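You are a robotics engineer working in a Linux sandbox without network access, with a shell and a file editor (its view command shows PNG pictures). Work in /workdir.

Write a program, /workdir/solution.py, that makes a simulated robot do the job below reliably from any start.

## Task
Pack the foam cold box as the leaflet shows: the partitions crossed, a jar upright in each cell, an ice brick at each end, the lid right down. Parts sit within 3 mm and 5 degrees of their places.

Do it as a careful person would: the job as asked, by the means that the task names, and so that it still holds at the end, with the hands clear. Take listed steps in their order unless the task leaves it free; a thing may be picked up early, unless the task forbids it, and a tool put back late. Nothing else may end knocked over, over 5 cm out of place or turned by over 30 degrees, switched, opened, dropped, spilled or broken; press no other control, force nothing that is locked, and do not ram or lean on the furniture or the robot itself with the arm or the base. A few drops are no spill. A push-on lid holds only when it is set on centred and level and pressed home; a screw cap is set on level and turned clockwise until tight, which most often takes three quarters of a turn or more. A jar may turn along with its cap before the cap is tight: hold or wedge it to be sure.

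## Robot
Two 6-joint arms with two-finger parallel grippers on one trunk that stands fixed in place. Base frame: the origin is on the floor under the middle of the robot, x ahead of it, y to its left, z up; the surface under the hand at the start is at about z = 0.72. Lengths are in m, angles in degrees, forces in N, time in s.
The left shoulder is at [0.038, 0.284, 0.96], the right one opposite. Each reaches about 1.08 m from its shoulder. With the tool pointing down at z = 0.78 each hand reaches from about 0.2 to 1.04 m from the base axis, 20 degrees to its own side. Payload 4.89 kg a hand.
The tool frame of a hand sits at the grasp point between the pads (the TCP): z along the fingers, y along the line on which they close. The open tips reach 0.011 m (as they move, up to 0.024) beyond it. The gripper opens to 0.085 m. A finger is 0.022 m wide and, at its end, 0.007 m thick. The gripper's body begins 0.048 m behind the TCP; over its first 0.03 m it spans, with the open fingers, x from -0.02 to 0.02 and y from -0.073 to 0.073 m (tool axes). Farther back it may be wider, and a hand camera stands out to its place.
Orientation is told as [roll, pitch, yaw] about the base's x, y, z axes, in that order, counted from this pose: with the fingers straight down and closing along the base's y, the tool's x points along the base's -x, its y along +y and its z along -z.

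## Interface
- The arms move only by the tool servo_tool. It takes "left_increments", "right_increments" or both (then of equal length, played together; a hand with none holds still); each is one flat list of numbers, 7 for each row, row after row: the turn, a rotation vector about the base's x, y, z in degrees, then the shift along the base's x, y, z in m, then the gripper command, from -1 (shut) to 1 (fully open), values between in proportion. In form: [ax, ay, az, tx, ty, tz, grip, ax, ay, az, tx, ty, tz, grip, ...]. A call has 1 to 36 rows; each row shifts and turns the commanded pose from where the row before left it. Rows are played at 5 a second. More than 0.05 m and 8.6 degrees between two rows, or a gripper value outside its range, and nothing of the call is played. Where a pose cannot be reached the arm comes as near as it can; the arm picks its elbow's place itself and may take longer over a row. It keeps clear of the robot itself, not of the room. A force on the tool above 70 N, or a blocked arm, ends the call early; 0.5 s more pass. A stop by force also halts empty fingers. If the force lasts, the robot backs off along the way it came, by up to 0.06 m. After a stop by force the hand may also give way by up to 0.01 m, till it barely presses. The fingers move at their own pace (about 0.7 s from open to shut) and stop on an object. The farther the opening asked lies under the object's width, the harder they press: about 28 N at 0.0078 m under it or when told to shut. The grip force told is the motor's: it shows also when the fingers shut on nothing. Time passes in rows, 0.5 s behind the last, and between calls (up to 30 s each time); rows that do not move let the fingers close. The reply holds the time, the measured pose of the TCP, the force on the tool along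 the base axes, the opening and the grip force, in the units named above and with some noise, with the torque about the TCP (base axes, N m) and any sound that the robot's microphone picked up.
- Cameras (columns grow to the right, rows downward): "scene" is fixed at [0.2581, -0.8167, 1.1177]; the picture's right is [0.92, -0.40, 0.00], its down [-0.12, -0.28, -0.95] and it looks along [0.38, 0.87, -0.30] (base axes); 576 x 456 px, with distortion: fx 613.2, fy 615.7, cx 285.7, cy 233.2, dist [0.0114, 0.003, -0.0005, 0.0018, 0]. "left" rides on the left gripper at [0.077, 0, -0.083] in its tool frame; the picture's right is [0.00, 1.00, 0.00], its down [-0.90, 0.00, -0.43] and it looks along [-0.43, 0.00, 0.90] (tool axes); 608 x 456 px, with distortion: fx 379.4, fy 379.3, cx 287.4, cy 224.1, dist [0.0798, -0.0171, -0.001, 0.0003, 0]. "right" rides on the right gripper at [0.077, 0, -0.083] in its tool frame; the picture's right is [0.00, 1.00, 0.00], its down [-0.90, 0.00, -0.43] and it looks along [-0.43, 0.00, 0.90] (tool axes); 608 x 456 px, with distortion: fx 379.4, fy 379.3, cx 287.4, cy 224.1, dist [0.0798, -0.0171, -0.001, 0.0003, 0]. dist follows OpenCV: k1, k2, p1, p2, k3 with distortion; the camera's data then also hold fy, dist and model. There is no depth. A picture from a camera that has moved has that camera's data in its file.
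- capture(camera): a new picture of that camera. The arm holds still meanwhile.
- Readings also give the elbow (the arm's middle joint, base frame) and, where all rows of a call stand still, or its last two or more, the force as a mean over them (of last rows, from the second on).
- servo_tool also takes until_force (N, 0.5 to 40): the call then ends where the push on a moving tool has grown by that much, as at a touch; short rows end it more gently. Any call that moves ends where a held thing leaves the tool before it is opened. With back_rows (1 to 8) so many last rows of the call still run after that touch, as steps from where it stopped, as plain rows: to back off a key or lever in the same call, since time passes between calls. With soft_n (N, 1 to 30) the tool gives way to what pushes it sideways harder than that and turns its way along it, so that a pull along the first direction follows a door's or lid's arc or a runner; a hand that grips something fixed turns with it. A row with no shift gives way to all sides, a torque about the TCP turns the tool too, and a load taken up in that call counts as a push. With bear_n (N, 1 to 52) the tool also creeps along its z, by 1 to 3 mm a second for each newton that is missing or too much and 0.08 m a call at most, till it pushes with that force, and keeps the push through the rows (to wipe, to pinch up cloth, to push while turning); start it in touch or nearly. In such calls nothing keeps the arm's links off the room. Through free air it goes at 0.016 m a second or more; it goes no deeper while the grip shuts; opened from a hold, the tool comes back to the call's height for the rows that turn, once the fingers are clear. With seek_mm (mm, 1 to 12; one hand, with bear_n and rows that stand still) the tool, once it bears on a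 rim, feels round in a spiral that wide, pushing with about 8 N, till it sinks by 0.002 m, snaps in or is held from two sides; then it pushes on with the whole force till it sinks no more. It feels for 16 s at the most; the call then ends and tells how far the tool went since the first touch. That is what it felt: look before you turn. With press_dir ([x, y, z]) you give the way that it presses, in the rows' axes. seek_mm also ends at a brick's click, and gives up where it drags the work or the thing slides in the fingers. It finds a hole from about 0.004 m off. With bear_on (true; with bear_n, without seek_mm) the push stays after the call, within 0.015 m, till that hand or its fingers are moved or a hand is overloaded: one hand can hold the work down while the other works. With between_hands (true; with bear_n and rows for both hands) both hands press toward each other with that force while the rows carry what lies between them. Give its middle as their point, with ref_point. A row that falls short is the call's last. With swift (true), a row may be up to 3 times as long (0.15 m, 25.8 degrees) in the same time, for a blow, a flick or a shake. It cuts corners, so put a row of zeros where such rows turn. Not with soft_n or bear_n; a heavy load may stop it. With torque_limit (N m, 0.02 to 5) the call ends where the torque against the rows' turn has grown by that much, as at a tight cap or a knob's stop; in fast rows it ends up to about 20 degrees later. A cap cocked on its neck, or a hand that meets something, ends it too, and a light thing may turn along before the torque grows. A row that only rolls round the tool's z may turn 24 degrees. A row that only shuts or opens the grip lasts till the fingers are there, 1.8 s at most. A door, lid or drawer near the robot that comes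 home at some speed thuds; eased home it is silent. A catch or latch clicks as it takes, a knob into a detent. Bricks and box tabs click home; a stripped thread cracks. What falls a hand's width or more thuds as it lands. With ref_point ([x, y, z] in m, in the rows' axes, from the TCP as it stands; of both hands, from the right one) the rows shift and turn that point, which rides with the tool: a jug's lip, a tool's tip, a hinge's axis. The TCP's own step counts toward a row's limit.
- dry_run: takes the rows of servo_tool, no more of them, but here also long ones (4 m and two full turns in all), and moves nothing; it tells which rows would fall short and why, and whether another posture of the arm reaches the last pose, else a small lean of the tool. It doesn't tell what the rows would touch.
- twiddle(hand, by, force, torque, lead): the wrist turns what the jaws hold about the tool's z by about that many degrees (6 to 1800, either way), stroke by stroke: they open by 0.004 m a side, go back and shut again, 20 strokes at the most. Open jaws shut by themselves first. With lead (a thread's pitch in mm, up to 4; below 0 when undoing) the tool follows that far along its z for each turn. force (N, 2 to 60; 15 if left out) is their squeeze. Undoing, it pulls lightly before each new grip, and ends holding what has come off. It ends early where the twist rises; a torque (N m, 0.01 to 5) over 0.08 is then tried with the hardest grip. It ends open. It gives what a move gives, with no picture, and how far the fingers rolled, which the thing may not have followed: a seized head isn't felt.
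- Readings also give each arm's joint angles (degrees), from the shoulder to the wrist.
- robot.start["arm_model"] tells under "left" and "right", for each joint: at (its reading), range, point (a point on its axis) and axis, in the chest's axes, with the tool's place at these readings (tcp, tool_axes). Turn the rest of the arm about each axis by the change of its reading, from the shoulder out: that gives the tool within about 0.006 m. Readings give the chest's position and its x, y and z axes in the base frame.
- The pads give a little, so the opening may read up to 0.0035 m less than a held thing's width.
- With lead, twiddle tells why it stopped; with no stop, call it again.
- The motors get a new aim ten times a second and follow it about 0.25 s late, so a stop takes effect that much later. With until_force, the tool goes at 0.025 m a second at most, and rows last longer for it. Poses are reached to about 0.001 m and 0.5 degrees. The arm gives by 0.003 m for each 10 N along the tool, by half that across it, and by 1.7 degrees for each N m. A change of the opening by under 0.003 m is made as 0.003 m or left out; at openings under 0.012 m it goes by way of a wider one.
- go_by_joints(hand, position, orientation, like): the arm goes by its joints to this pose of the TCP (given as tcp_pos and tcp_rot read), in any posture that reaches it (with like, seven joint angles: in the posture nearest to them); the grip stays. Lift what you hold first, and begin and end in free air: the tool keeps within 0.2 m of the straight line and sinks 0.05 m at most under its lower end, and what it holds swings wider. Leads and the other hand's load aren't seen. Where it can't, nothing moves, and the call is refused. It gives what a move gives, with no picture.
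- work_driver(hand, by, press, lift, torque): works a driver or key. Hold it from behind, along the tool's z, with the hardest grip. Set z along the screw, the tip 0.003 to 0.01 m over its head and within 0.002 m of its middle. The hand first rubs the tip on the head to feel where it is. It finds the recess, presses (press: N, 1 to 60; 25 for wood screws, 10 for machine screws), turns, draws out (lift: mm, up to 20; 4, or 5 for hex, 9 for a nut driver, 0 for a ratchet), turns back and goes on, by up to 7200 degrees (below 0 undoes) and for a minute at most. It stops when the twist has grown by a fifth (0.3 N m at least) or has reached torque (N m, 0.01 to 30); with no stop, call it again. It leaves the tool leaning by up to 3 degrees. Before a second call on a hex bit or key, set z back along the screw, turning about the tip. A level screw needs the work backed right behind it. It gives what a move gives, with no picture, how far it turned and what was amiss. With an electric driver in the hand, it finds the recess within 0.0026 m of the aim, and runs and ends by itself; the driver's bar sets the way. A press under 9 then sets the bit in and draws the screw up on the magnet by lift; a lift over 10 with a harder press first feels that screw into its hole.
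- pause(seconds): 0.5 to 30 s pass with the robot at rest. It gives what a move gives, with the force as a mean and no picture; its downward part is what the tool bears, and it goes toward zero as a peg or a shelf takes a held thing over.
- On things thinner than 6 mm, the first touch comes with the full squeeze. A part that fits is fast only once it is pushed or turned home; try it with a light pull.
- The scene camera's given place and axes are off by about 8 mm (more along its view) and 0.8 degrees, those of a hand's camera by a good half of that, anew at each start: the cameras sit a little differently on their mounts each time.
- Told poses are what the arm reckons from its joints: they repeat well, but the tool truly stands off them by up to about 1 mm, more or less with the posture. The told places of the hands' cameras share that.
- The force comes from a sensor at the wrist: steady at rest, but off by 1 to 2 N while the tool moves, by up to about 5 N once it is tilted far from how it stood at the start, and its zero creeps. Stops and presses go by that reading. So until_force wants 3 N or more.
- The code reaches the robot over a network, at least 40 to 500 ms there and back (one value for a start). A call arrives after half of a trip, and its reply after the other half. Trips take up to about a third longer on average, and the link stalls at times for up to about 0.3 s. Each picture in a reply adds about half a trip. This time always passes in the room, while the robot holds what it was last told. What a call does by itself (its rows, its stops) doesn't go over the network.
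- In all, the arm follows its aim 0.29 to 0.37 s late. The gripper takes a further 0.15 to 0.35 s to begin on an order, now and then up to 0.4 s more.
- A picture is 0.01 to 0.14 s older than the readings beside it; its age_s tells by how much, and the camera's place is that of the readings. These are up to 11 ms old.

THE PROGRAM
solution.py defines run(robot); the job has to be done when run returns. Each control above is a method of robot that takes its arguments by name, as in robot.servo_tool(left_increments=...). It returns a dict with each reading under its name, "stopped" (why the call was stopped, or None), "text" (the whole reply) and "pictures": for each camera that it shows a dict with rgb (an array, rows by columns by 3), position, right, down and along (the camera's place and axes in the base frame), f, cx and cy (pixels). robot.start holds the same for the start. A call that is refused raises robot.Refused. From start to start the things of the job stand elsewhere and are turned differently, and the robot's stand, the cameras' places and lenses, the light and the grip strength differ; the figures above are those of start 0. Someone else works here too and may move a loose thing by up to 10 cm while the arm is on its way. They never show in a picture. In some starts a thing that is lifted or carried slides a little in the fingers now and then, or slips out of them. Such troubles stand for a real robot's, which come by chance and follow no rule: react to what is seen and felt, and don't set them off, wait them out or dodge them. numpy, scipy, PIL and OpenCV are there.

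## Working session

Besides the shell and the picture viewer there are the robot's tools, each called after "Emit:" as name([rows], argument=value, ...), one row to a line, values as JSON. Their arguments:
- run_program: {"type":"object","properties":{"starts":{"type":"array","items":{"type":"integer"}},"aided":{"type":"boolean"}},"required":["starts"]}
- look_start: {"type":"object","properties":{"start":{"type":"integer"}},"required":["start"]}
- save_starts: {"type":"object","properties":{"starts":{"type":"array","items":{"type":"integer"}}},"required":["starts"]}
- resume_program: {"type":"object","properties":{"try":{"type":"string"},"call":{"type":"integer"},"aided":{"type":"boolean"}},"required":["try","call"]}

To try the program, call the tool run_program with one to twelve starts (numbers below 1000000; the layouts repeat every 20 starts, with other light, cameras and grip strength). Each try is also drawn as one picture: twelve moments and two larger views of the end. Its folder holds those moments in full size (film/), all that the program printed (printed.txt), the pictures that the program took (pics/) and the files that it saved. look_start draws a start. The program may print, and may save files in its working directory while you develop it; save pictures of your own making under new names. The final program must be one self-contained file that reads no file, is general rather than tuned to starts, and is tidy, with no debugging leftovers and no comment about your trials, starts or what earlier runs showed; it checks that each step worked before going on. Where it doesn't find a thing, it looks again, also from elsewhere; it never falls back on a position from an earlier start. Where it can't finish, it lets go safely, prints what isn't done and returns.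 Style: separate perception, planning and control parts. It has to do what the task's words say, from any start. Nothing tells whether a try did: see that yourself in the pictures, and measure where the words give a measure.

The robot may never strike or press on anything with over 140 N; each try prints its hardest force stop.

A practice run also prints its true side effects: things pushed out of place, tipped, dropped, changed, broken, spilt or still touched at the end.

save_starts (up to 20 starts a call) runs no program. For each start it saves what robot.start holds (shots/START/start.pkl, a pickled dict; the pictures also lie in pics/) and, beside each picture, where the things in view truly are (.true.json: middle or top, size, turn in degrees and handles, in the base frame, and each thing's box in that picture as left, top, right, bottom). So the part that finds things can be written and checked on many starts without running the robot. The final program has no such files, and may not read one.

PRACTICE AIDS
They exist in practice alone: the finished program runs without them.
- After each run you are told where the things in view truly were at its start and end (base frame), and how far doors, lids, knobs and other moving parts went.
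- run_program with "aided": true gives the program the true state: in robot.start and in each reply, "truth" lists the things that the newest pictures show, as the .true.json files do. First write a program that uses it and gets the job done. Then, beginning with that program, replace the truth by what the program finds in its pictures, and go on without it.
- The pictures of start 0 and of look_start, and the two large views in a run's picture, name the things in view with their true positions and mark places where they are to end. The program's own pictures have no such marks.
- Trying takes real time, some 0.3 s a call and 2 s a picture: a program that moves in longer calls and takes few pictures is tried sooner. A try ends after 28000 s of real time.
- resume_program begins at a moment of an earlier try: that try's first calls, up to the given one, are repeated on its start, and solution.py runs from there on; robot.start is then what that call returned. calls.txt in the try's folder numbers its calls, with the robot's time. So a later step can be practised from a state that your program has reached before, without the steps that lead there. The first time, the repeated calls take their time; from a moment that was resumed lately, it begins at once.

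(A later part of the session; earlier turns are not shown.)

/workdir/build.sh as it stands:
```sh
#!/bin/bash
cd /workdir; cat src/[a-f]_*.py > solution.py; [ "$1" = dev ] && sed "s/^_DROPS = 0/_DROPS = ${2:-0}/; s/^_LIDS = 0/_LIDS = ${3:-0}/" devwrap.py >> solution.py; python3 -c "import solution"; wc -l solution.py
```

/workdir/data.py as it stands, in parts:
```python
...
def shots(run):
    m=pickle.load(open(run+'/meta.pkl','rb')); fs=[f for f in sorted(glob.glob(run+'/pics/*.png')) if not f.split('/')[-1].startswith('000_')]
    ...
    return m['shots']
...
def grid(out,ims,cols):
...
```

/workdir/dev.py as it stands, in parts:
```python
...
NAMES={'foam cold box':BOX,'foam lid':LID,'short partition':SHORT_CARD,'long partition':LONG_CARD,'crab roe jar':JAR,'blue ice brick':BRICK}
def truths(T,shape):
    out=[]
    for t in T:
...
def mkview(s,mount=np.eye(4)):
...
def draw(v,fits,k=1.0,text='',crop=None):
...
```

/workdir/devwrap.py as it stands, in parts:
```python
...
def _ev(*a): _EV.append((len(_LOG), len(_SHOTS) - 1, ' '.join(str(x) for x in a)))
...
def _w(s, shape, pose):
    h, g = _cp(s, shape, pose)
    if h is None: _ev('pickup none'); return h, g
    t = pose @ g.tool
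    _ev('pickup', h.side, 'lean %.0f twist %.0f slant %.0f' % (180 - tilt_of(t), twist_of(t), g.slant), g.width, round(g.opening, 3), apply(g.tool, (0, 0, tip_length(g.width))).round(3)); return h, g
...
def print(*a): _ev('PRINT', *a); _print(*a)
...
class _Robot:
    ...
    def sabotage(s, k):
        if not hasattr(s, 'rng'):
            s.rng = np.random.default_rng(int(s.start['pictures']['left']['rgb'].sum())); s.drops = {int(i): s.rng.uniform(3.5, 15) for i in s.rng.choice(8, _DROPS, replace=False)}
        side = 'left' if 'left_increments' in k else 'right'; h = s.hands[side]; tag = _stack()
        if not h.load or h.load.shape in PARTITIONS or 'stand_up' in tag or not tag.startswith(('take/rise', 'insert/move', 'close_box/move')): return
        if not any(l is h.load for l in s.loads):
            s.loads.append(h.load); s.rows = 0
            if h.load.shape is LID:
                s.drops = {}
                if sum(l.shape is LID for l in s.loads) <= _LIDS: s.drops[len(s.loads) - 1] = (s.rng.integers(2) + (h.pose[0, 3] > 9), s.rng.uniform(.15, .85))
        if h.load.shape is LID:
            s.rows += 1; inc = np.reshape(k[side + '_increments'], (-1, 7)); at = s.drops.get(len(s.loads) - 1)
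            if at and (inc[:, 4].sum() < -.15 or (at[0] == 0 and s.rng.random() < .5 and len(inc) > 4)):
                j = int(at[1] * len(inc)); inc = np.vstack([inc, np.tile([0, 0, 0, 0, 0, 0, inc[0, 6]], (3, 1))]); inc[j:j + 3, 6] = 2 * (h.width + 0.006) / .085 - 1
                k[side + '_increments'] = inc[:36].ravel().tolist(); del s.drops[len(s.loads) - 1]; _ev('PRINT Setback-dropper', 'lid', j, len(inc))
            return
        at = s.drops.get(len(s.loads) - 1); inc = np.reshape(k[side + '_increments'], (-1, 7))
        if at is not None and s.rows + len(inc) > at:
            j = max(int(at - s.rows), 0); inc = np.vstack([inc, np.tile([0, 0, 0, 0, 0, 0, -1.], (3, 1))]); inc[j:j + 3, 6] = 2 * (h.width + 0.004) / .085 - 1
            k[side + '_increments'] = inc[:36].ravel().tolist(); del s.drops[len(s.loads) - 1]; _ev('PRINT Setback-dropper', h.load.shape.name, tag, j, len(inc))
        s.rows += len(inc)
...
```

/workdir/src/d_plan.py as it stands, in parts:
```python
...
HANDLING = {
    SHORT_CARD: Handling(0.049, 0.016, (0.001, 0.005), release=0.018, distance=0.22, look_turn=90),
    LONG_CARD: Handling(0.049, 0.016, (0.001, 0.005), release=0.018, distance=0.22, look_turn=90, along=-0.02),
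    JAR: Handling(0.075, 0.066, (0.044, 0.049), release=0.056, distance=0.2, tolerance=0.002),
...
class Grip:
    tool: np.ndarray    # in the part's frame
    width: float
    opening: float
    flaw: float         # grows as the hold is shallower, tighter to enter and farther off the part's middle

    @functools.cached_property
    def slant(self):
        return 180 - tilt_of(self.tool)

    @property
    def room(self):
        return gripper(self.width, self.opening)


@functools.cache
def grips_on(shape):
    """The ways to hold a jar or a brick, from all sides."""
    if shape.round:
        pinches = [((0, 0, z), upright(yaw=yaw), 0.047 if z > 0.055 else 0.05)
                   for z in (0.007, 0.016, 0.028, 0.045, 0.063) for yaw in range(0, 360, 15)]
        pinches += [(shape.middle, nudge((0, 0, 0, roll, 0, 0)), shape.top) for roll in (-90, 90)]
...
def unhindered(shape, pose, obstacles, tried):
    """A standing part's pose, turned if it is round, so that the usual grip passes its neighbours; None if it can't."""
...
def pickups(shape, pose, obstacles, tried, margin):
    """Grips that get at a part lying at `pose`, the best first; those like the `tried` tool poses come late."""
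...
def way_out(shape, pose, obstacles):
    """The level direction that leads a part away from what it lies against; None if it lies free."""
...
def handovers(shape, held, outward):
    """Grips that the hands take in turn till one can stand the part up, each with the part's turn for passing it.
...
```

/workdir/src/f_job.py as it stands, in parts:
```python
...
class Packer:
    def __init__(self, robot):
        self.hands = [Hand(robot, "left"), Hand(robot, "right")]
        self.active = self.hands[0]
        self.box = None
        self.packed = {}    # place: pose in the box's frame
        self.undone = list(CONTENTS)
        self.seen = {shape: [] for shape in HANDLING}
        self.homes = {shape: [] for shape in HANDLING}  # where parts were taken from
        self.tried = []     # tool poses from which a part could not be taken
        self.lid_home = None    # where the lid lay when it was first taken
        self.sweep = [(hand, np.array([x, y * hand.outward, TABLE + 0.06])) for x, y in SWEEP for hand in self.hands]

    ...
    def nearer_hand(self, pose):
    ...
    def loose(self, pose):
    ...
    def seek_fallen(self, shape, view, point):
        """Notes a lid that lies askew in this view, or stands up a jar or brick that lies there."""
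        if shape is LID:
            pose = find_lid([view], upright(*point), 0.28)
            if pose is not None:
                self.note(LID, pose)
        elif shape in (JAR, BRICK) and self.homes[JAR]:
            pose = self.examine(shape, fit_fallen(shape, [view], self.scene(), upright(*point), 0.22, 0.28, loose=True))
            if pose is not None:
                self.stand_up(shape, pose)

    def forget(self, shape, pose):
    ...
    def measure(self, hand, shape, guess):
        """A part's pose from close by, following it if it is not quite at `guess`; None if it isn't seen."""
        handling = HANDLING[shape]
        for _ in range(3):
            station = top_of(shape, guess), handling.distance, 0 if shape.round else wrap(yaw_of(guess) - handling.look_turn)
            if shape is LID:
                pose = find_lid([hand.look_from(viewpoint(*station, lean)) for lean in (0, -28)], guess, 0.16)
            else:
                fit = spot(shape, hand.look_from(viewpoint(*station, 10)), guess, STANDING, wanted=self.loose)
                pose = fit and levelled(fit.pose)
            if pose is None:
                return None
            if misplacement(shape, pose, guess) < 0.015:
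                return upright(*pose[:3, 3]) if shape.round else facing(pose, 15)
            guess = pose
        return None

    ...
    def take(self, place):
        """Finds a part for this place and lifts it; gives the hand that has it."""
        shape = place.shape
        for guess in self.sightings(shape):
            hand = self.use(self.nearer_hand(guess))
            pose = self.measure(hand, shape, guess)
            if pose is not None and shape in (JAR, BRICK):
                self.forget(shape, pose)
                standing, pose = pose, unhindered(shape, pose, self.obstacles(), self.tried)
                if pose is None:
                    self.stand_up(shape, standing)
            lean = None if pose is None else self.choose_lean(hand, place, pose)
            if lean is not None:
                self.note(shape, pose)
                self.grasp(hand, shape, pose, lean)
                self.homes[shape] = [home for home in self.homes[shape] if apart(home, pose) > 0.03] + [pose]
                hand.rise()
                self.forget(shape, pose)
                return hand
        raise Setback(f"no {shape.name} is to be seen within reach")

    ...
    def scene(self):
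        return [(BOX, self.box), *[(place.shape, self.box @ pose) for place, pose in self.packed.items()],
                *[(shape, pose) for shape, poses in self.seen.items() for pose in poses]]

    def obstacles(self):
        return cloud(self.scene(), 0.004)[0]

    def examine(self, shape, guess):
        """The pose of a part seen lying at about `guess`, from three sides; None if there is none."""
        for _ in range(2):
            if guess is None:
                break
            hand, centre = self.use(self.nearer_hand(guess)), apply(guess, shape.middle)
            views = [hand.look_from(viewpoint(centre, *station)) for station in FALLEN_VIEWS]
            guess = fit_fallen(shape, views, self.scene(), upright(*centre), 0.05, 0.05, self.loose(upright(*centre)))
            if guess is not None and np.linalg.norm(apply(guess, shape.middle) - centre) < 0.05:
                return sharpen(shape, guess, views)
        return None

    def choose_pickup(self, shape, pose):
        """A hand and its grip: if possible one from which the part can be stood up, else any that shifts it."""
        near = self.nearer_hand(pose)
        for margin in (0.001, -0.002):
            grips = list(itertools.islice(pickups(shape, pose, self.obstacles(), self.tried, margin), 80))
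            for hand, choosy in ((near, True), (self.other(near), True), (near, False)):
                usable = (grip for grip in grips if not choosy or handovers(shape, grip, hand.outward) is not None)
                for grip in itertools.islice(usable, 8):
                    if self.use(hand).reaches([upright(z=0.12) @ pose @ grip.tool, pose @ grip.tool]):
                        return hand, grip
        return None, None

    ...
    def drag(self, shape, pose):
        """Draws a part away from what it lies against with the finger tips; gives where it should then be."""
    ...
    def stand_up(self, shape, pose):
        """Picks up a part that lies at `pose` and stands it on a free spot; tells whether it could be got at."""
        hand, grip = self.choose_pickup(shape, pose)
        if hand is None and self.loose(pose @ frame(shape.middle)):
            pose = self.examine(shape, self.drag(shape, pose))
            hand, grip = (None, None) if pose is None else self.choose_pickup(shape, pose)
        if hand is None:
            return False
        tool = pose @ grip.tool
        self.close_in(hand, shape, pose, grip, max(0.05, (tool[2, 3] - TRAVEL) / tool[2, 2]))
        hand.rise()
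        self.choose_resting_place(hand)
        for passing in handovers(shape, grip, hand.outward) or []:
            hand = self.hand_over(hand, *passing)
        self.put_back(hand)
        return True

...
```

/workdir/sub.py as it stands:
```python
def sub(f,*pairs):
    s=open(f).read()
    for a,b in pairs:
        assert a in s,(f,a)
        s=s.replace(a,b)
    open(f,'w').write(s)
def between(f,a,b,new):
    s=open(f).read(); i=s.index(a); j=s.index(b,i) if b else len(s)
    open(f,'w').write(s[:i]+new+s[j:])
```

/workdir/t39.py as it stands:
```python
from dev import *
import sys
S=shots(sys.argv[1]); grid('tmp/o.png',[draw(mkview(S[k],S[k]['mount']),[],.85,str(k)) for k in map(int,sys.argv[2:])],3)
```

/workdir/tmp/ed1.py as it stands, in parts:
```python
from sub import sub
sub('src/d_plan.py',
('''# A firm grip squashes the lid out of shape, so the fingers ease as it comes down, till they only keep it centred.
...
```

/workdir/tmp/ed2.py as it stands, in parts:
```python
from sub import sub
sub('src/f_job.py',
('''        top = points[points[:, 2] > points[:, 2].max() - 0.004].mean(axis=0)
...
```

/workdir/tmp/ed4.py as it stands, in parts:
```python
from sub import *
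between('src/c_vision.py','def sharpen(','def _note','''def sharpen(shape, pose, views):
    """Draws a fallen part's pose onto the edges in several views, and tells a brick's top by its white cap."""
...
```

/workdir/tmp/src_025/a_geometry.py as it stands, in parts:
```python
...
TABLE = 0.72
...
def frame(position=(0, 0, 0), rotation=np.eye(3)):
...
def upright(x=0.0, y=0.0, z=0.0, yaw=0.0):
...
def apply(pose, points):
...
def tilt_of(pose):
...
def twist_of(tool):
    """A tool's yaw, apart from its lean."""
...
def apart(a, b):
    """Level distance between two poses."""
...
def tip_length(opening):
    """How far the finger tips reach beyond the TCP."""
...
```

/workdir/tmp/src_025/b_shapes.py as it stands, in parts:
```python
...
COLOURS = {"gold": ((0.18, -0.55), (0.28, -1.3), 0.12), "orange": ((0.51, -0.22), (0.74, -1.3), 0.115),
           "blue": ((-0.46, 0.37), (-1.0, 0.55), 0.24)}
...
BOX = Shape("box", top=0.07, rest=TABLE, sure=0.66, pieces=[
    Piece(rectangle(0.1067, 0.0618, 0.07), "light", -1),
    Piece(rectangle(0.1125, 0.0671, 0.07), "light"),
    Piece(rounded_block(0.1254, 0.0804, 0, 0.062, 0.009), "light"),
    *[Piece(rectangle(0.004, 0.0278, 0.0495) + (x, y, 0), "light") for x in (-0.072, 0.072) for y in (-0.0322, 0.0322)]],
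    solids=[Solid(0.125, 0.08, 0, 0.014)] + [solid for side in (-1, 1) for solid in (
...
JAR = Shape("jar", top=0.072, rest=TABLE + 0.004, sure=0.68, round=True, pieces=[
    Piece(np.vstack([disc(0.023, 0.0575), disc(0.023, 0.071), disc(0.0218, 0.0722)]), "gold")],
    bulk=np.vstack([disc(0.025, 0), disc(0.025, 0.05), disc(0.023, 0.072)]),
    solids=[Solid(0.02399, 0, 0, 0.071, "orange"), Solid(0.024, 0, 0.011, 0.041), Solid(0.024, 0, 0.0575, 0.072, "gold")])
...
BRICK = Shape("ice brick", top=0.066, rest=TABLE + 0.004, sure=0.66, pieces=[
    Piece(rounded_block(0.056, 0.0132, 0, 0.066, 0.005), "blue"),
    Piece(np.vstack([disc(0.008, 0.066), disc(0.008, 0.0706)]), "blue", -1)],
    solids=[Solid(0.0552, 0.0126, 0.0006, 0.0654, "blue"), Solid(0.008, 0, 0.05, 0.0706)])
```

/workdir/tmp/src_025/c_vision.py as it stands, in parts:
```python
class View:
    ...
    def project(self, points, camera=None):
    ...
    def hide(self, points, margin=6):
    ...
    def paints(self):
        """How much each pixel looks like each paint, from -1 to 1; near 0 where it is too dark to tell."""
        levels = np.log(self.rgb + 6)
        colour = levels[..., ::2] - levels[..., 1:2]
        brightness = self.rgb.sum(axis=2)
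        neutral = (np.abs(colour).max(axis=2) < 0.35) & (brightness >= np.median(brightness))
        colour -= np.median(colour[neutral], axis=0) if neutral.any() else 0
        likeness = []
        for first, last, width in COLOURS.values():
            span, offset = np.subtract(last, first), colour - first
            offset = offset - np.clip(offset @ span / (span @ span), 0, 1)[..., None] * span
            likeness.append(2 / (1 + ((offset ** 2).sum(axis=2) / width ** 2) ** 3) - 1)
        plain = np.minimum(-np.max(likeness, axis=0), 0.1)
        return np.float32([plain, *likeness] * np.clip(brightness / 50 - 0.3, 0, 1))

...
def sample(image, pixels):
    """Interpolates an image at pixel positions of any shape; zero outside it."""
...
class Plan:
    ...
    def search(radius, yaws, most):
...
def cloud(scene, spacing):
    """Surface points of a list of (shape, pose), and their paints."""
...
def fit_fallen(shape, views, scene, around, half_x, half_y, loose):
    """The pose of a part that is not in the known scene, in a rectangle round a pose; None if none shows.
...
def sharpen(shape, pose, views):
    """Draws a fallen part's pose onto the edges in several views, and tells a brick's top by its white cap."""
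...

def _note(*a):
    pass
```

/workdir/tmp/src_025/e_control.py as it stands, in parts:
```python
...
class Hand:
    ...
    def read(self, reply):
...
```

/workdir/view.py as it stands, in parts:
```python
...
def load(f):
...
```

```bash
cd /workdir && python3 showlog.py runs/033_start79 100 135 '^   .*(consensus|PRINT)|partition|short|long' | cut -c1-230 | grep -v packed; python3 t39.py runs/033_start79 38 43 44 47 50 51; python3 showlog.py runs/033_start89 0 9999 'close_box|lid|clear_box' | cut -c1-200 | head -40
```

```text
   [45] consensus long partition 3 [(-0.1, -0.2), (-0.5, -0.6), (-0.6, -0.4)] True
   [45] consensus short partition 3 [(-0.5, -0.0), (-0.5, -3.5), (0.1, -3.1)] True
   [45] PRINT Setback: the fingers did not get hold of the short partition.
   [48] consensus long partition 3 [(-0.8, 0.0), (0.1, -0.5), (-0.7, -0.4)] True
   [48] consensus short partition 3 [(0.5, 1.9), (-0.6, -3.4), (0.1, -2.8)] True
   [48] PRINT Setback: the fingers did not get hold of the short partition.
   [51] consensus long partition 3 [(-1.1, -0.1), (-0.5, -0.5), (0.2, -0.4)] True
   [51] consensus short partition 3 [(0.5, -0.7), (-0.6, -3.4), (0.1, -3.0)] True
259 r close_box/use/park/move/play [0.4501, -0.42, 1.0494] Fz 0.9 w 0.0853 0.0  []
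   [104] spot close_box/find_box box v0.83 s0.84 w0.74 err [-0.6, -0.3, -0.0, -0.1]
   [106] lid close_box/take/measure 2 (array([0.871, 0.418, 0.759]), np.float64(0.0), (array([-1. ,  0.2,  0.3]), np.float64(0.2))) 0
264 l close_box/take/grasp/move/play [0.8716, 0.4184, 0.88] Fz 0.3 w 0.04 0.0  []
265 l close_box/take/grasp/move/play [0.8717, 0.4184, 0.8436] Fz 0.3 w 0.04 0.1  []
   [107] refine grasp lid v0.52 s0.81 w0.77 err [-1.5, -0.2, 0.2, 0.0]
266 l close_box/take/grasp/move/play [0.8715, 0.4183, 0.8385] Fz 0.3 w 0.04 0.0  []
268 l rasp/shut_on/set_opening/rest/play [0.8708, 0.4184, 0.7987] Fz 0.8 w 0.0192 21.4  [('foam lid', (0.871, 0.418, 0.759), -25.0, 0)]
269 l close_box/take/rise/move/play [0.8711, 0.4186, 0.8937] Fz -0.2 w 0.0161 22.6  [('foam lid', (0.872, 0.418, 0.854), -25.0, 0)]
270 l close_box/move/play [0.7808, 0.4185, 0.8936] Fz -0.2 w 0.0161 22.0  [('foam lid', (0.782, 0.418, 0.854), -25.0, 0)]
271 l close_box/move/play [0.7806, 0.3279, 0.9039] Fz 0.5 w 0.0 17.5 : the held thing left the tool [('foam lid', (0.784, 0.398, 0.769), -29.0, 4)]
272 l ox/move/check_load/holds/rest/play [0.7806, 0.3279, 0.9038] Fz -0.1 w 0.0 17.7  [('foam lid', (0.784, 0.397, 0.768), -29.0, 3)]
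   [107] PRINT Setback: the lid slipped out of the fingers.
   [108] lid clear_box/sightings/seek_fallen 1 (array([0.782, 0.396, 0.77 ]), np.float64(4.0), (array([-2. , -1.1,  1.7]), np.float64(0.1))) 3
   [110] lid clear_box/measure 2 (array([0.783, 0.397, 0.768]), np.float64(3.6), (array([-0.6, -0.1,  0.1]), np.float64(-0.0))) 3
   [115] lid close_box/take/measure 2 (array([0.783, 0.397, 0.768]), np.float64(3.6), (array([-0.5, -0.1, -0.1]), np.float64(-0.0))) 3
281 l close_box/take/grasp/move/play [0.7901, 0.3962, 0.8788] Fz 0.8 w 0.04 0.1  []
282 l close_box/take/grasp/move/play [0.7884, 0.3959, 0.8504] Fz 0.4 w 0.04 0.1  []
283 l close_box/take/grasp/move/play [0.789, 0.3964, 0.8517] Fz -0.2 w 0.04 0.1  []
   [116] refine grasp lid v0.52 s0.85 w0.82 err [-2.6, -0.8, -0.2, -0.1]
284 l close_box/take/grasp/move/play [0.7882, 0.3972, 0.8475] Fz 0.9 w 0.04 0.0  []
286 l rasp/shut_on/set_opening/rest/play [0.7853, 0.396, 0.808] Fz 2.0 w 0.0192 20.9  [('foam lid', (0.783, 0.395, 0.768), -28.0, 4)]
287 l close_box/take/rise/move/play [0.7858, 0.397, 0.9038] Fz -0.6 w 0.0161 22.0  [('foam lid', (0.784, 0.396, 0.864), -29.0, 4)]
288 l close_box/move/play [0.7813, 0.3972, 0.8951] Fz 0.0 w 0.0161 21.6  [('foam lid', (0.782, 0.396, 0.855), -29.0, 1)]
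289 l close_box/move/play [0.7813, 0.05, 0.935] Fz -0.2 w 0.0161 21.1  [('foam lid', (0.781, 0.049, 0.895), -78.0, 1)]
291 l close_box/move/play [0.7812, 0.0504, 0.8954] Fz -0.4 w 0.0161 21.4  [('foam lid', (0.781, 0.049, 0.856), -78.0, 1)]
292 l close_box/seat_lid/lower/play [0.7815, 0.0503, 0.876] Fz 0.9 w 0.0161 21.8 ): the force on the tool chang [('foam lid', (0.782, 0.049, 0.836), -78.0, 0)]
293 l box/seat_lid/set_opening/rest/play [0.7814, 0.0504, 0.876] Fz 0.5 w 0.0521 0.3  [('foam lid', (0.782, 0.05, 0.815), -78.0, 2)]
294 l close_box/seat_lid/lower/play [0.7819, 0.0503, 0.8566] Fz 0.3 w 0.0521 0.1  []
295 l box/seat_lid/set_opening/rest/play [0.7819, 0.0503, 0.8562] Fz 0.3 w 0.0279 0.0  []
296 l box/seat_lid/set_opening/rest/play [0.782, 0.0503, 0.8562] Fz 0.5 w 0.04 0.0  []
299 l ose_box/push_home/press/lower/play [0.7812, 0.0506, 0.8619] Fz 2.8 w 0.0 11.9 ): the force on the tool chang [('foam lid', (0.782, 0.05, 0.81), -78.0, 0), ('blue ice ', (0.801, -0.038, 0.769), 1
300 l lose_box/push_home/press/move/play [0.781, 0.0506, 0.8893] Fz 0.4 w 0.0 17.1  [('foam lid', (0.782, 0.05, 0.812), -78.0, 0)]
   [119] lid close_box/measure 2 (array([0.782, 0.05 , 0.812]), np.float64(0.0), (array([-0. ,  0.2, -0.3]), np.float64(-0.1))) 0
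   [119] PRINT Done: the box is packed and the lid is right down.
```

View /workdir/tmp/o.png

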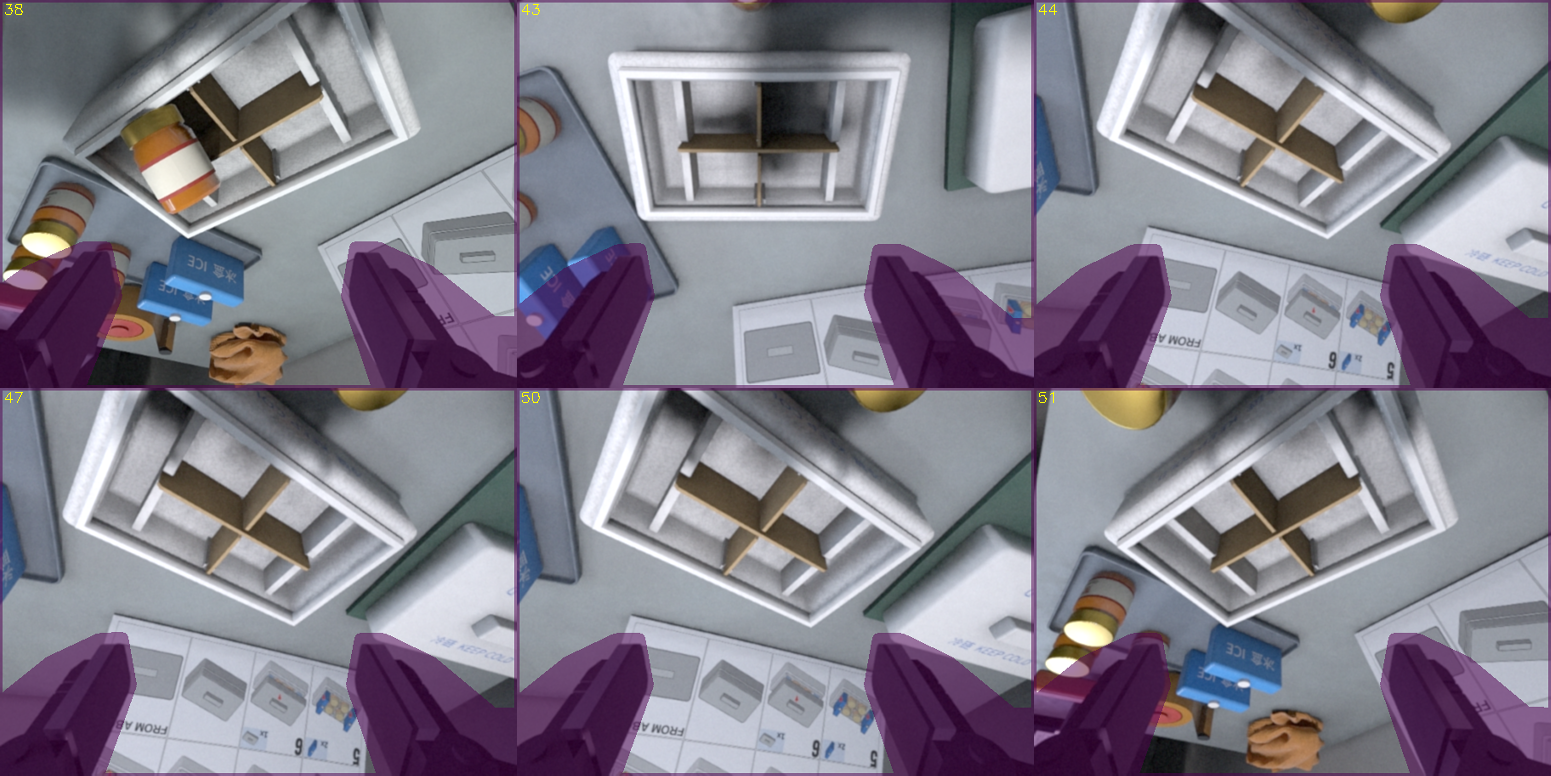

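```bash
cd /workdir && cat > t40.py <<'EOF'
import pickle,glob,re,numpy as np
from collections import Counter
for name in ('short partition','long partition'):
    V=[];none=0; rs=Counter()
    for r in sorted(glob.glob('runs/0[23]*')):
        try: m=pickle.load(open(r+'/meta.pkl','rb'))
        except Exception: continue
        for c,k,t in m.get('ev',[]):
            if t.startswith('consensus '+name):
                p=np.array(eval(t[t.index('['):t.index(']')+1]))
                if t.endswith('False'):
                    if len(p)>1: none+=1; print(r,k,t)
                    continue
                a=[x for x in p if (np.linalg.norm(p-x,axis=1)<3).sum()>1]
                if a: V.append(np.mean(a,axis=0))
    V=np.array(V); print(name,len(V),none,np.percentile(V,[0,1,10,50,90,99,100],axis=0).T.round(1))
EOF
python3 t40.py
```

```text
short partition 137 0 [[-1.  -0.6 -0.3  0.1  0.7  1.1  1.3]
 [-3.3 -3.  -1.3 -0.5  0.1  0.5  0.9]]
long partition 77 0 [[-1.4 -1.3 -1.  -0.5  0.2  0.5  0.7]
 [-0.5 -0.4  0.1  0.5  0.9  1.6  1.7]]
```

```bash
cd /workdir && cat > tmp/ed3.py <<'EOF'
from sub import sub
sub('src/c_vision.py',
('''    @functools.cached_property
    def paints(self):
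        """How much each pixel looks like each paint, from -1 to 1; near 0 where it is too dark to tell."""
        levels = np.log(self.rgb + 6)
        colour = levels[..., ::2] - levels[..., 1:2]
        brightness = self.rgb.sum(axis=2)
        neutral = (np.abs(colour).max(axis=2) < 0.35) & (brightness >= np.median(brightness))
        colour -= np.median(colour[neutral], axis=0) if neutral.any() else 0
        likeness = []
        for first, last, width in COLOURS.values():
            span, offset = np.subtract(last, first), colour - first
''','''    @functools.cached_property
    def colour(self):
        """Each pixel's colour as in COLOURS, without the picture's cast."""
        levels, brightness = np.log(self.rgb + 6), self.rgb.sum(axis=2)
        colour = levels[..., ::2] - levels[..., 1:2]
        neutral = (np.abs(colour).max(axis=2) < 0.35) & (brightness >= np.median(brightness))
        return colour - (np.median(colour[neutral], axis=0) if neutral.any() else 0)

    @functools.cached_property
    def paints(self):
        """How much each pixel looks like each paint, from -1 to 1; near 0 where it is too dark to tell."""
        likeness = []
        for first, last, width in COLOURS.values():
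            span, offset = np.subtract(last, first), self.colour - first
'''),
('''np.clip(brightness / 50 - 0.3, 0, 1))''','''np.clip(self.rgb.sum(axis=2) / 50 - 0.3, 0, 1))'''),
('''

def _note(*a):''','''

def find_clutter(views, scene, centre):
    """Points round `centre` where a coloured thing stands that isn't in the scene: two views show it and none denies it."""
    level = np.arange(-0.14, 0.141, 0.004)
    points = np.stack(np.meshgrid(level + centre[0], level + centre[1], TABLE + np.arange(0.01, 0.06, 0.004)), -1)
    votes = 0
    for view in views:
        for shape, pose in scene:
            view.hide(apply(pose, shape.points))
        vivid = np.abs(view.colour).max(axis=2) > 0.3
        votes += sample(view.clear * np.float32(np.where(vivid, 1, -2)), view.project(points))
    return points[votes > 1.5]


def _note(*a):'''))
sub('src/d_plan.py',
('''release=0.018, distance=0.22, look_turn=90),''','''release=0.018, distance=0.22, look_turn=90, tolerance=0.005),'''),
('''release=0.018, distance=0.22, look_turn=90, along=-0.02),''','''release=0.018, distance=0.22, look_turn=90, along=-0.02, tolerance=0.005),'''))
EOF
PYTHONPATH=. python3 tmp/ed3.py && cat > t41.py <<'EOF'
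from dev import *
import sys,re
ims=[]
for run in sorted(sum((glob.glob('runs/%s*'%a) for a in sys.argv[2:]),[])):
    m=pickle.load(open(run+'/meta.pkl','rb')); S=shots(run); last=None
    for c,k,t in m['ev']:
        if t.startswith('fallen') and 'examine' in t:
            shape=BRICK if 'brick' in t else JAR; cen=np.array(re.search(r'\[(.*?)\]',t).group(1).split(),float)
            if last is not None and np.linalg.norm(cen-last)<.02: continue
            last=cen; ss=S[k-2:k+1]; vs=[mkview(s,s['mount']) for s in ss]; T=ss[-1]['truth']
            scene=[(BOX,ss[-1]['box'])]+[(sh,p) for sh in (JAR,BRICK) for p,tt in zip(truths(T,sh),[x for x in T if NAMES.get(x['name']) is sh]) if tt['tilt']<3]
            g=fit_fallen(shape,vs,scene,upright(*cen),.05,.05,True)
            if g is None: continue
            p=sharpen(shape,g,vs); im=draw(vs[0],[],1,'%s %d'%(run[5:],k)); t0=time.time()
            P=find_clutter(vs,scene+[(shape,p)],cen); dt=time.time()-t0
            top=np.zeros((456,456,3),np.uint8); px=lambda q:((228+(q[:,1]-cen[1])*1500).astype(int),(228+(q[:,0]-cen[0])*1500).astype(int))
            for q,col in [(cloud(scene,.004)[0],(90,90,90)),(cloud([(shape,p)],.003)[0],(255,100,0))]:
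                for u,v in zip(*px(q)): cv2.circle(top,(u,v),2,col,-1)
            P=P[np.argsort(P[:,2])]
            for u,v,z in zip(*px(P),P[:,2]): cv2.circle(top,(u,v),3,(0,int((z-.72)*4000),255),-1)
            print(run,k,len(P),round(dt,2)); ims.append(cv2.resize(np.hstack([im,top]),None,fx=.48,fy=.48,interpolation=cv2.INTER_AREA))
            if len(ims)>=int(sys.argv[1]): break
    if len(ims)>=int(sys.argv[1]): break
grid('tmp/o.png',ims,3)
EOF
python3 t41.py 18 033 032_start77
```

```text
runs/032_start77 77 0 0.05
runs/032_start77 120 0 0.05
runs/033_start79 41 0 0.06
runs/033_start79 81 5 0.05
runs/033_start79 112 0 0.05
runs/033_start79 117 0 0.05
runs/033_start80 64 0 0.05
runs/033_start80 75 1 0.06
runs/033_start81 59 13 0.06
runs/033_start82 64 0 0.05
runs/033_start83 36 0 0.06
runs/033_start84 58 1140 0.05
runs/033_start84 72 0 0.06
runs/033_start87 69 0 0.06
runs/033_start87 88 8952 0.05
runs/033_start89 63 0 0.07
runs/033_start89 86 5232 0.06
runs/033_start89 97 0 0.06
```

View /workdir/tmp/o.png

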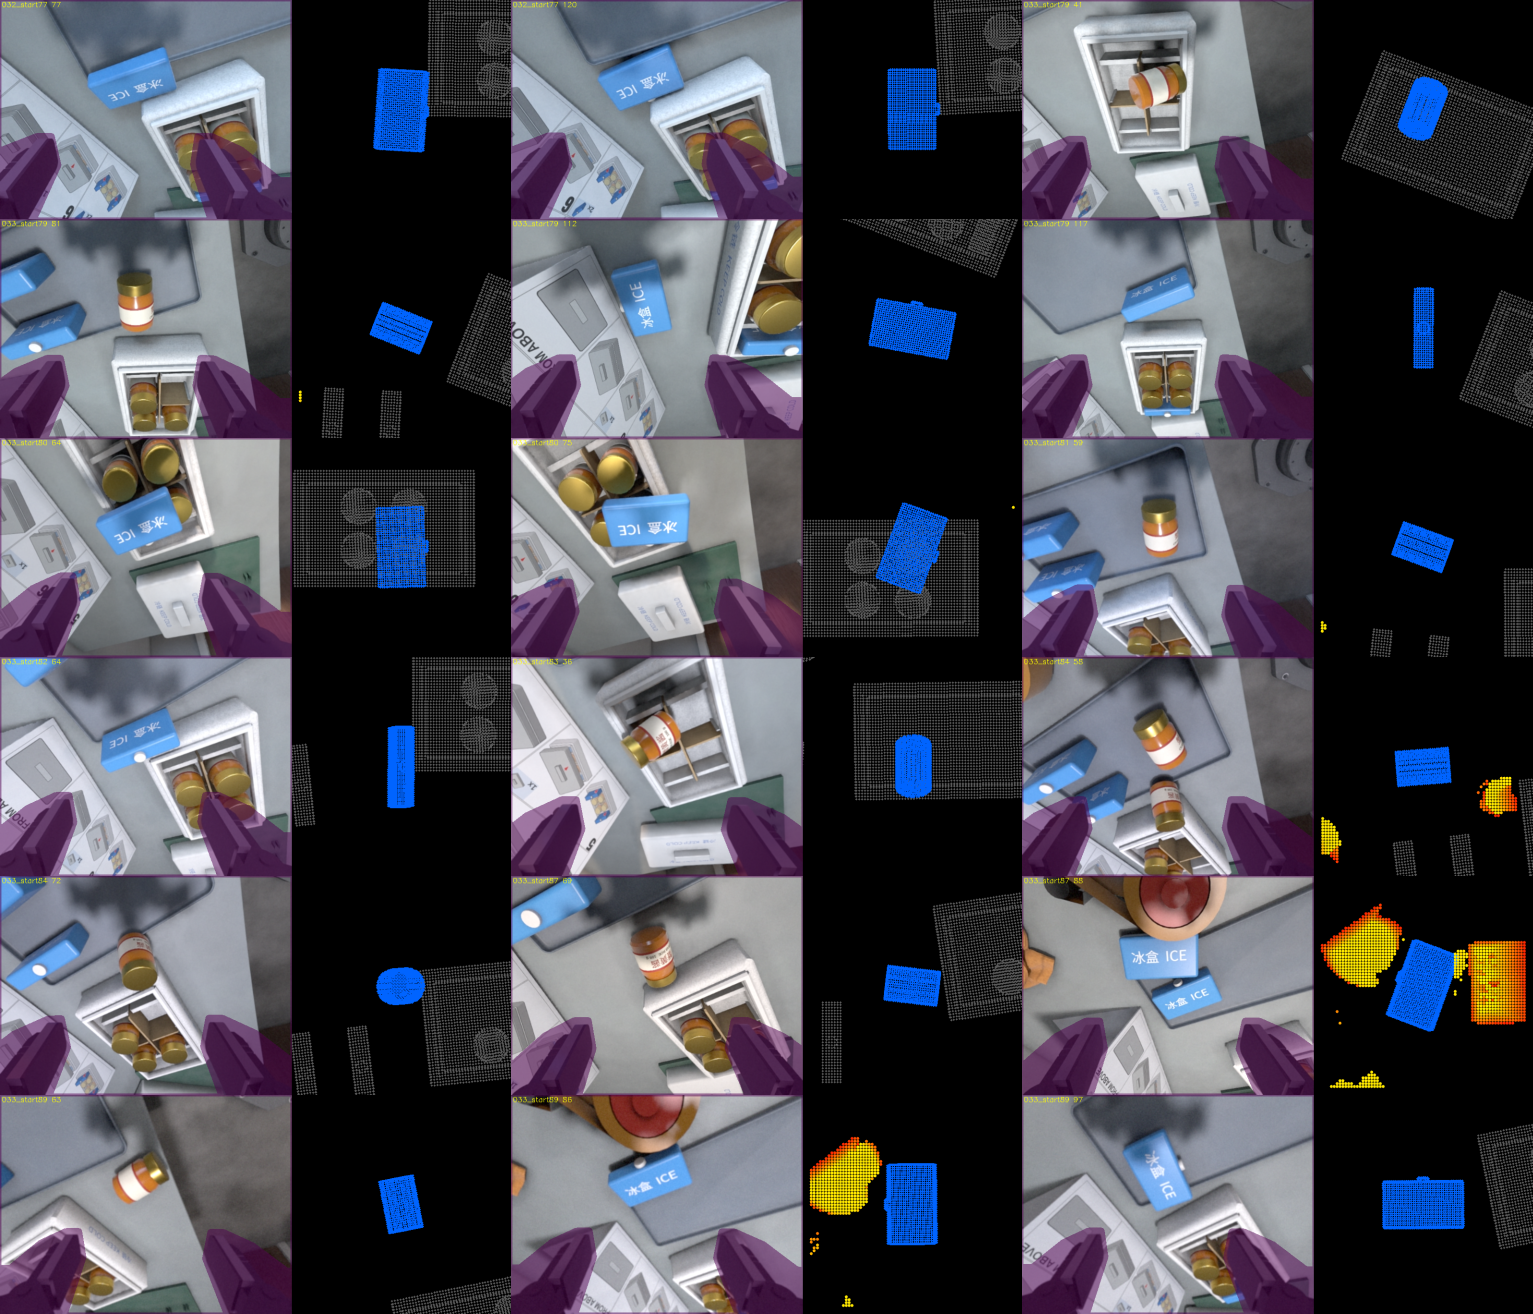

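```bash
cd /workdir && cat > tmp/ed4.py <<'EOF'
from sub import sub
sub('src/c_vision.py',
('''    """Points round `centre` where a coloured thing stands that isn't in the scene: two views show it and none denies it."""
''','''    """Points round `centre` that a thing outside the scene takes up: two views show its colour and none denies it."""
'''),
('''    votes = 0
    for view in views:
        for shape, pose in scene:
            view.hide(apply(pose, shape.points))
        vivid = np.abs(view.colour).max(axis=2) > 0.3
        votes += sample(view.clear * np.float32(np.where(vivid, 1, -2)), view.project(points))
    return points[votes > 1.5]
''','''    votes = np.zeros((2, *points.shape[:-1]))
    for view in views:
        for shape, pose in scene:
            view.hide(apply(pose, shape.points))
        warmth, pixels = view.colour @ (1, -1), view.project(points)
        votes += [sample(view.clear * np.float32(np.where(sign * warmth > 0.4, 1, -2)), pixels) for sign in (1, -1)]
    return points[votes.max(axis=0) > 1.5]
'''))
sub('src/f_job.py',
('''        self.lid_home = None    # where the lid lay when it was first taken
''','''        self.stubborn = []  # fallen parts that could not be taken, as (shape, pose)
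        self.clutter = np.zeros((0, 3))     # what else stands round the fallen part that was examined last
        self.lid_home = None    # where the lid lay when it was first taken
'''),
('''            pose = self.examine(shape, fit_fallen(shape, [view], self.scene(), upright(*point), 0.22, 0.28, loose=True))
            if pose is not None:
                self.stand_up(shape, pose)
''','''            guess = fit_fallen(shape, [view], self.scene(), upright(*point), 0.22, 0.28, loose=True)
            if guess is None and self.stubborn:
                shape, guess = self.stubborn.pop(0)
            pose = self.examine(shape, guess)
            if pose is not None:
                self.stubborn.append((shape, pose))
                if self.stand_up(shape, pose):
                    self.stubborn.pop()
'''),
('''                *[(shape, pose) for shape, poses in self.seen.items() for pose in poses]]
''','''                *[(shape, pose) for shape, poses in self.seen.items() for pose in poses], *self.stubborn]
'''),
)
EOF
echo
```

```text
(no output)
```

```bash
cd /workdir && cat > tmp/ed4.py <<'EOF'
from sub import sub
sub('src/c_vision.py',
('''    """Points round `centre` where a coloured thing stands that isn't in the scene: two views show it and none denies it."""
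''','''    """Points round `centre` that a thing outside the scene takes up: two views show its colour and none denies it."""
'''),
('''    votes = 0
    for view in views:
        for shape, pose in scene:
            view.hide(apply(pose, shape.points))
        vivid = np.abs(view.colour).max(axis=2) > 0.3
        votes += sample(view.clear * np.float32(np.where(vivid, 1, -2)), view.project(points))
    return points[votes > 1.5]
''','''    votes = np.zeros((2, *points.shape[:-1]))
    for view in views:
        for shape, pose in scene:
            view.hide(apply(pose, shape.points))
        warmth, pixels = view.colour @ (1, -1), view.project(points)
        votes += [sample(view.clear * np.float32(np.where(sign * warmth > 0.4, 1, -2)), pixels) for sign in (1, -1)]
    return points[votes.max(axis=0) > 1.5]
'''))
sub('src/f_job.py',
('''        self.lid_home = None    # where the lid lay when it was first taken
''','''        self.clutter = np.zeros((0, 3))     # what else stands round the fallen part that was examined last
        self.lid_home = None    # where the lid lay when it was first taken
'''),
('''            pose = self.examine(shape, fit_fallen(shape, [view], self.scene(), upright(*point), 0.22, 0.28, loose=True))
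            if pose is not None:
                self.stand_up(shape, pose)
''','''            for guess in self.fallen_in(shape, view, point):
                if self.stand_up(shape, self.examine(shape, guess)):
                    break
'''),
('''unhindered(shape, pose, self.obstacles(), self.tried)
                if pose is None:
                    self.stand_up(shape, standing)
''','''unhindered(shape, pose, cloud(self.scene(), 0.004)[0], self.tried)
                if pose is None:
                    self.stand_up(shape, self.examine(shape, standing))
'''),
('''        return cloud(self.scene(), 0.004)[0]

''','''        return np.vstack([cloud(self.scene(), 0.004)[0], self.clutter])

    def fallen_in(self, shape, view, point):
        """Where such parts seem to lie in this view; one that has already been reached for in vain comes last."""
        found = []
        for _ in range(2):
            scene = self.scene() + [(shape, pose) for pose in found]
            guess = fit_fallen(shape, [view], scene, upright(*point), 0.22, 0.28, loose=True)
            if guess is None:
                break
            found.append(guess)
        return sorted(found, key=lambda pose: sum(apart(pose @ frame(shape.middle), tool) < 0.06 for tool in self.tried))

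'''),
('''                return sharpen(shape, guess, views)
''','''                pose = sharpen(shape, guess, views)
                self.clutter = find_clutter(views, self.scene() + [(shape, pose)], centre)
                return pose
'''),
('''        hand, grip = self.choose_pickup(shape, pose)
        if hand is None and self.loose(pose @ frame(shape.middle)):
            pose = self.examine(shape, self.drag(shape, pose))
            hand, grip = (None, None) if pose is None else self.choose_pickup(shape, pose)
''','''        hand, grip = self.choose_pickup(shape, pose)
        if hand is None and pose is not None and self.loose(pose @ frame(shape.middle)):
            pose = self.examine(shape, self.drag(shape, pose))
            hand, grip = self.choose_pickup(shape, pose)
'''),
('''        near = self.nearer_hand(pose)
        for margin in (0.001, -0.002):
''','''        if pose is None:
            return None, None
        near = self.nearer_hand(pose)
        for margin in (0.001, -0.002):
'''))
sub('devwrap.py',("if h is None: _ev('pickup none'); return h, g","if h is None: _ev('pickup none', pose is None); return h, g"))
EOF
PYTHONPATH=. python3 tmp/ed4.py && python3 t41.py 9 033_start84 033_start87 033_start89 && cat > t42.py <<'EOF'
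from dev import *
exec(open('src/d_plan.py').read())
import sys,re
for run,k in (('033_start87',88),('033_start89',86),('032_start77',77)):
    run='runs/'+run; m=pickle.load(open(run+'/meta.pkl','rb')); S=shots(run)
    t=[t for c,j,t in m['ev'] if j==k and t.startswith('fallen')][0]
    shape=BRICK; cen=np.array(re.search(r'\[(.*?)\]',t).group(1).split(),float)
    ss=S[k-2:k+1]; vs=[mkview(s,s['mount']) for s in ss]; T=ss[-1]['truth']; scene=[(BOX,ss[-1]['box'])]
    p=sharpen(shape,fit_fallen(shape,vs,scene,upright(*cen),.05,.05,True),vs)
    O=np.vstack([cloud(scene,.004)[0],find_clutter(vs,scene+[(shape,p)],cen)])
    print(run,p[:3,0].round(2),way_out(shape,p,O))
    for margin in (.001,-.002):
        t0=time.time(); G=list(itertools.islice(pickups(shape,p,O,[],margin),80)); print(len(G),round(time.time()-t0,1))
        for g in G[:4]:
            t=p@g.tool; print('   lean %.0f twist %.0f'%(180-tilt_of(t),twist_of(t)),g.width,g.opening,apply(t,(0,0,tip_length(g.width))).round(3),handovers(shape,g,-1) is not None)
EOF
python3 t42.py
```

```text
runs/033_start84 58 1312 0.02
runs/033_start84 72 0 0.02
runs/033_start87 69 0 0.02
runs/033_start87 88 10034 0.02
runs/033_start89 63 0 0.02
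runs/033_start89 86 5776 0.02
runs/033_start89 97 0 0.02
runs/033_start87 [ 0.94 -0.34 -0.08] [0.92202807 0.38712303 0.        ]
2 0.5
   lean 13 twist -20 0.066 0.075 [ 0.888 -0.368  0.737] False
   lean 13 twist 160 0.066 0.075 [ 0.888 -0.368  0.737] True
2 0.3
   lean 13 twist -20 0.066 0.075 [ 0.888 -0.368  0.737] False
   lean 13 twist 160 0.066 0.075 [ 0.888 -0.368  0.737] True
runs/033_start89 [ 1.    0.01 -0.  ] [0.10350617 0.99462881 0.        ]
22 0.1
   lean 12 twist 1 0.066 0.084 [ 0.854 -0.279  0.741] False
   lean 12 twist 1 0.066 0.084 [ 0.867 -0.279  0.741] False
   lean 12 twist 1 0.066 0.084 [ 0.88  -0.279  0.741] False
   lean 19 twist 2 0.066 0.084 [ 0.855 -0.279  0.741] False
29 0.1
   lean 12 twist 1 0.066 0.084 [ 0.854 -0.279  0.741] False
   lean 12 twist 1 0.066 0.084 [ 0.867 -0.279  0.741] False
   lean 12 twist 1 0.066 0.084 [ 0.88  -0.279  0.741] False
   lean 19 twist 2 0.066 0.084 [ 0.855 -0.279  0.741] False
runs/032_start77 [-1.    0.07  0.02] [ 0.12864425 -0.99169081  0.        ]
0 0.1
0 0.1
```

View /workdir/tmp/o.png

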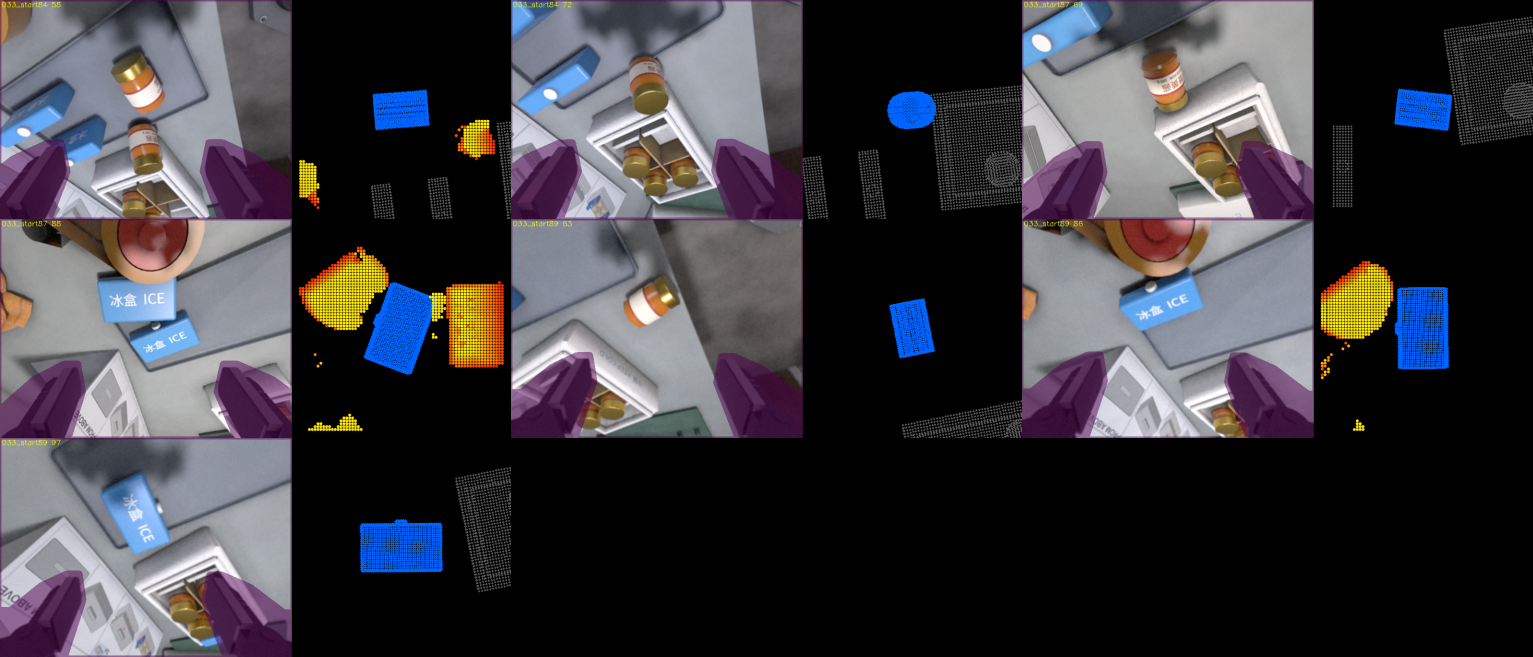

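```bash
cd /workdir && cat > tmp/ed5.py <<'EOF'
from sub import sub
sub('devwrap.py',
('''s.drops = {int(i): s.rng.uniform(3.5, 15) for i in s.rng.choice(8, _DROPS, replace=False)}''',
 '''s.drops = {int(i): s.rng.uniform(3.5, 15) for i in s.rng.choice(8, abs(_DROPS), replace=False)}
            if _DROPS < 0: s.drops = {int(s.rng.integers(4)): s.rng.uniform(3, 6), int(s.rng.integers(5, 7)): s.rng.uniform(3, 6)}'''),
('''            k[side + '_increments'] = inc[:36].ravel().tolist(); del s.drops[len(s.loads) - 1]; _ev('PRINT Setback-dropper', h.load''',
 '''            if _DROPS < 0:
                t = np.array([*s.rng.uniform(-5, 5, 2), 0, 0, 0, 0, -1]); u = t * (-1, -1, 1, 1, 1, 1, 1); inc = np.vstack([inc[:j], t, t, t * (0, 0, 0, 0, 0, 0, 1), inc[j:], u, u])
            k[side + '_increments'] = inc[:36].ravel().tolist(); del s.drops[len(s.loads) - 1]; _ev('PRINT Setback-dropper', h.load'''))
EOF
PYTHONPATH=. python3 tmp/ed5.py && ./build.sh dev -2 0 && grep -n "^_DROPS" solution.py
```

```text
1932 solution.py
1880:_DROPS = -2
```

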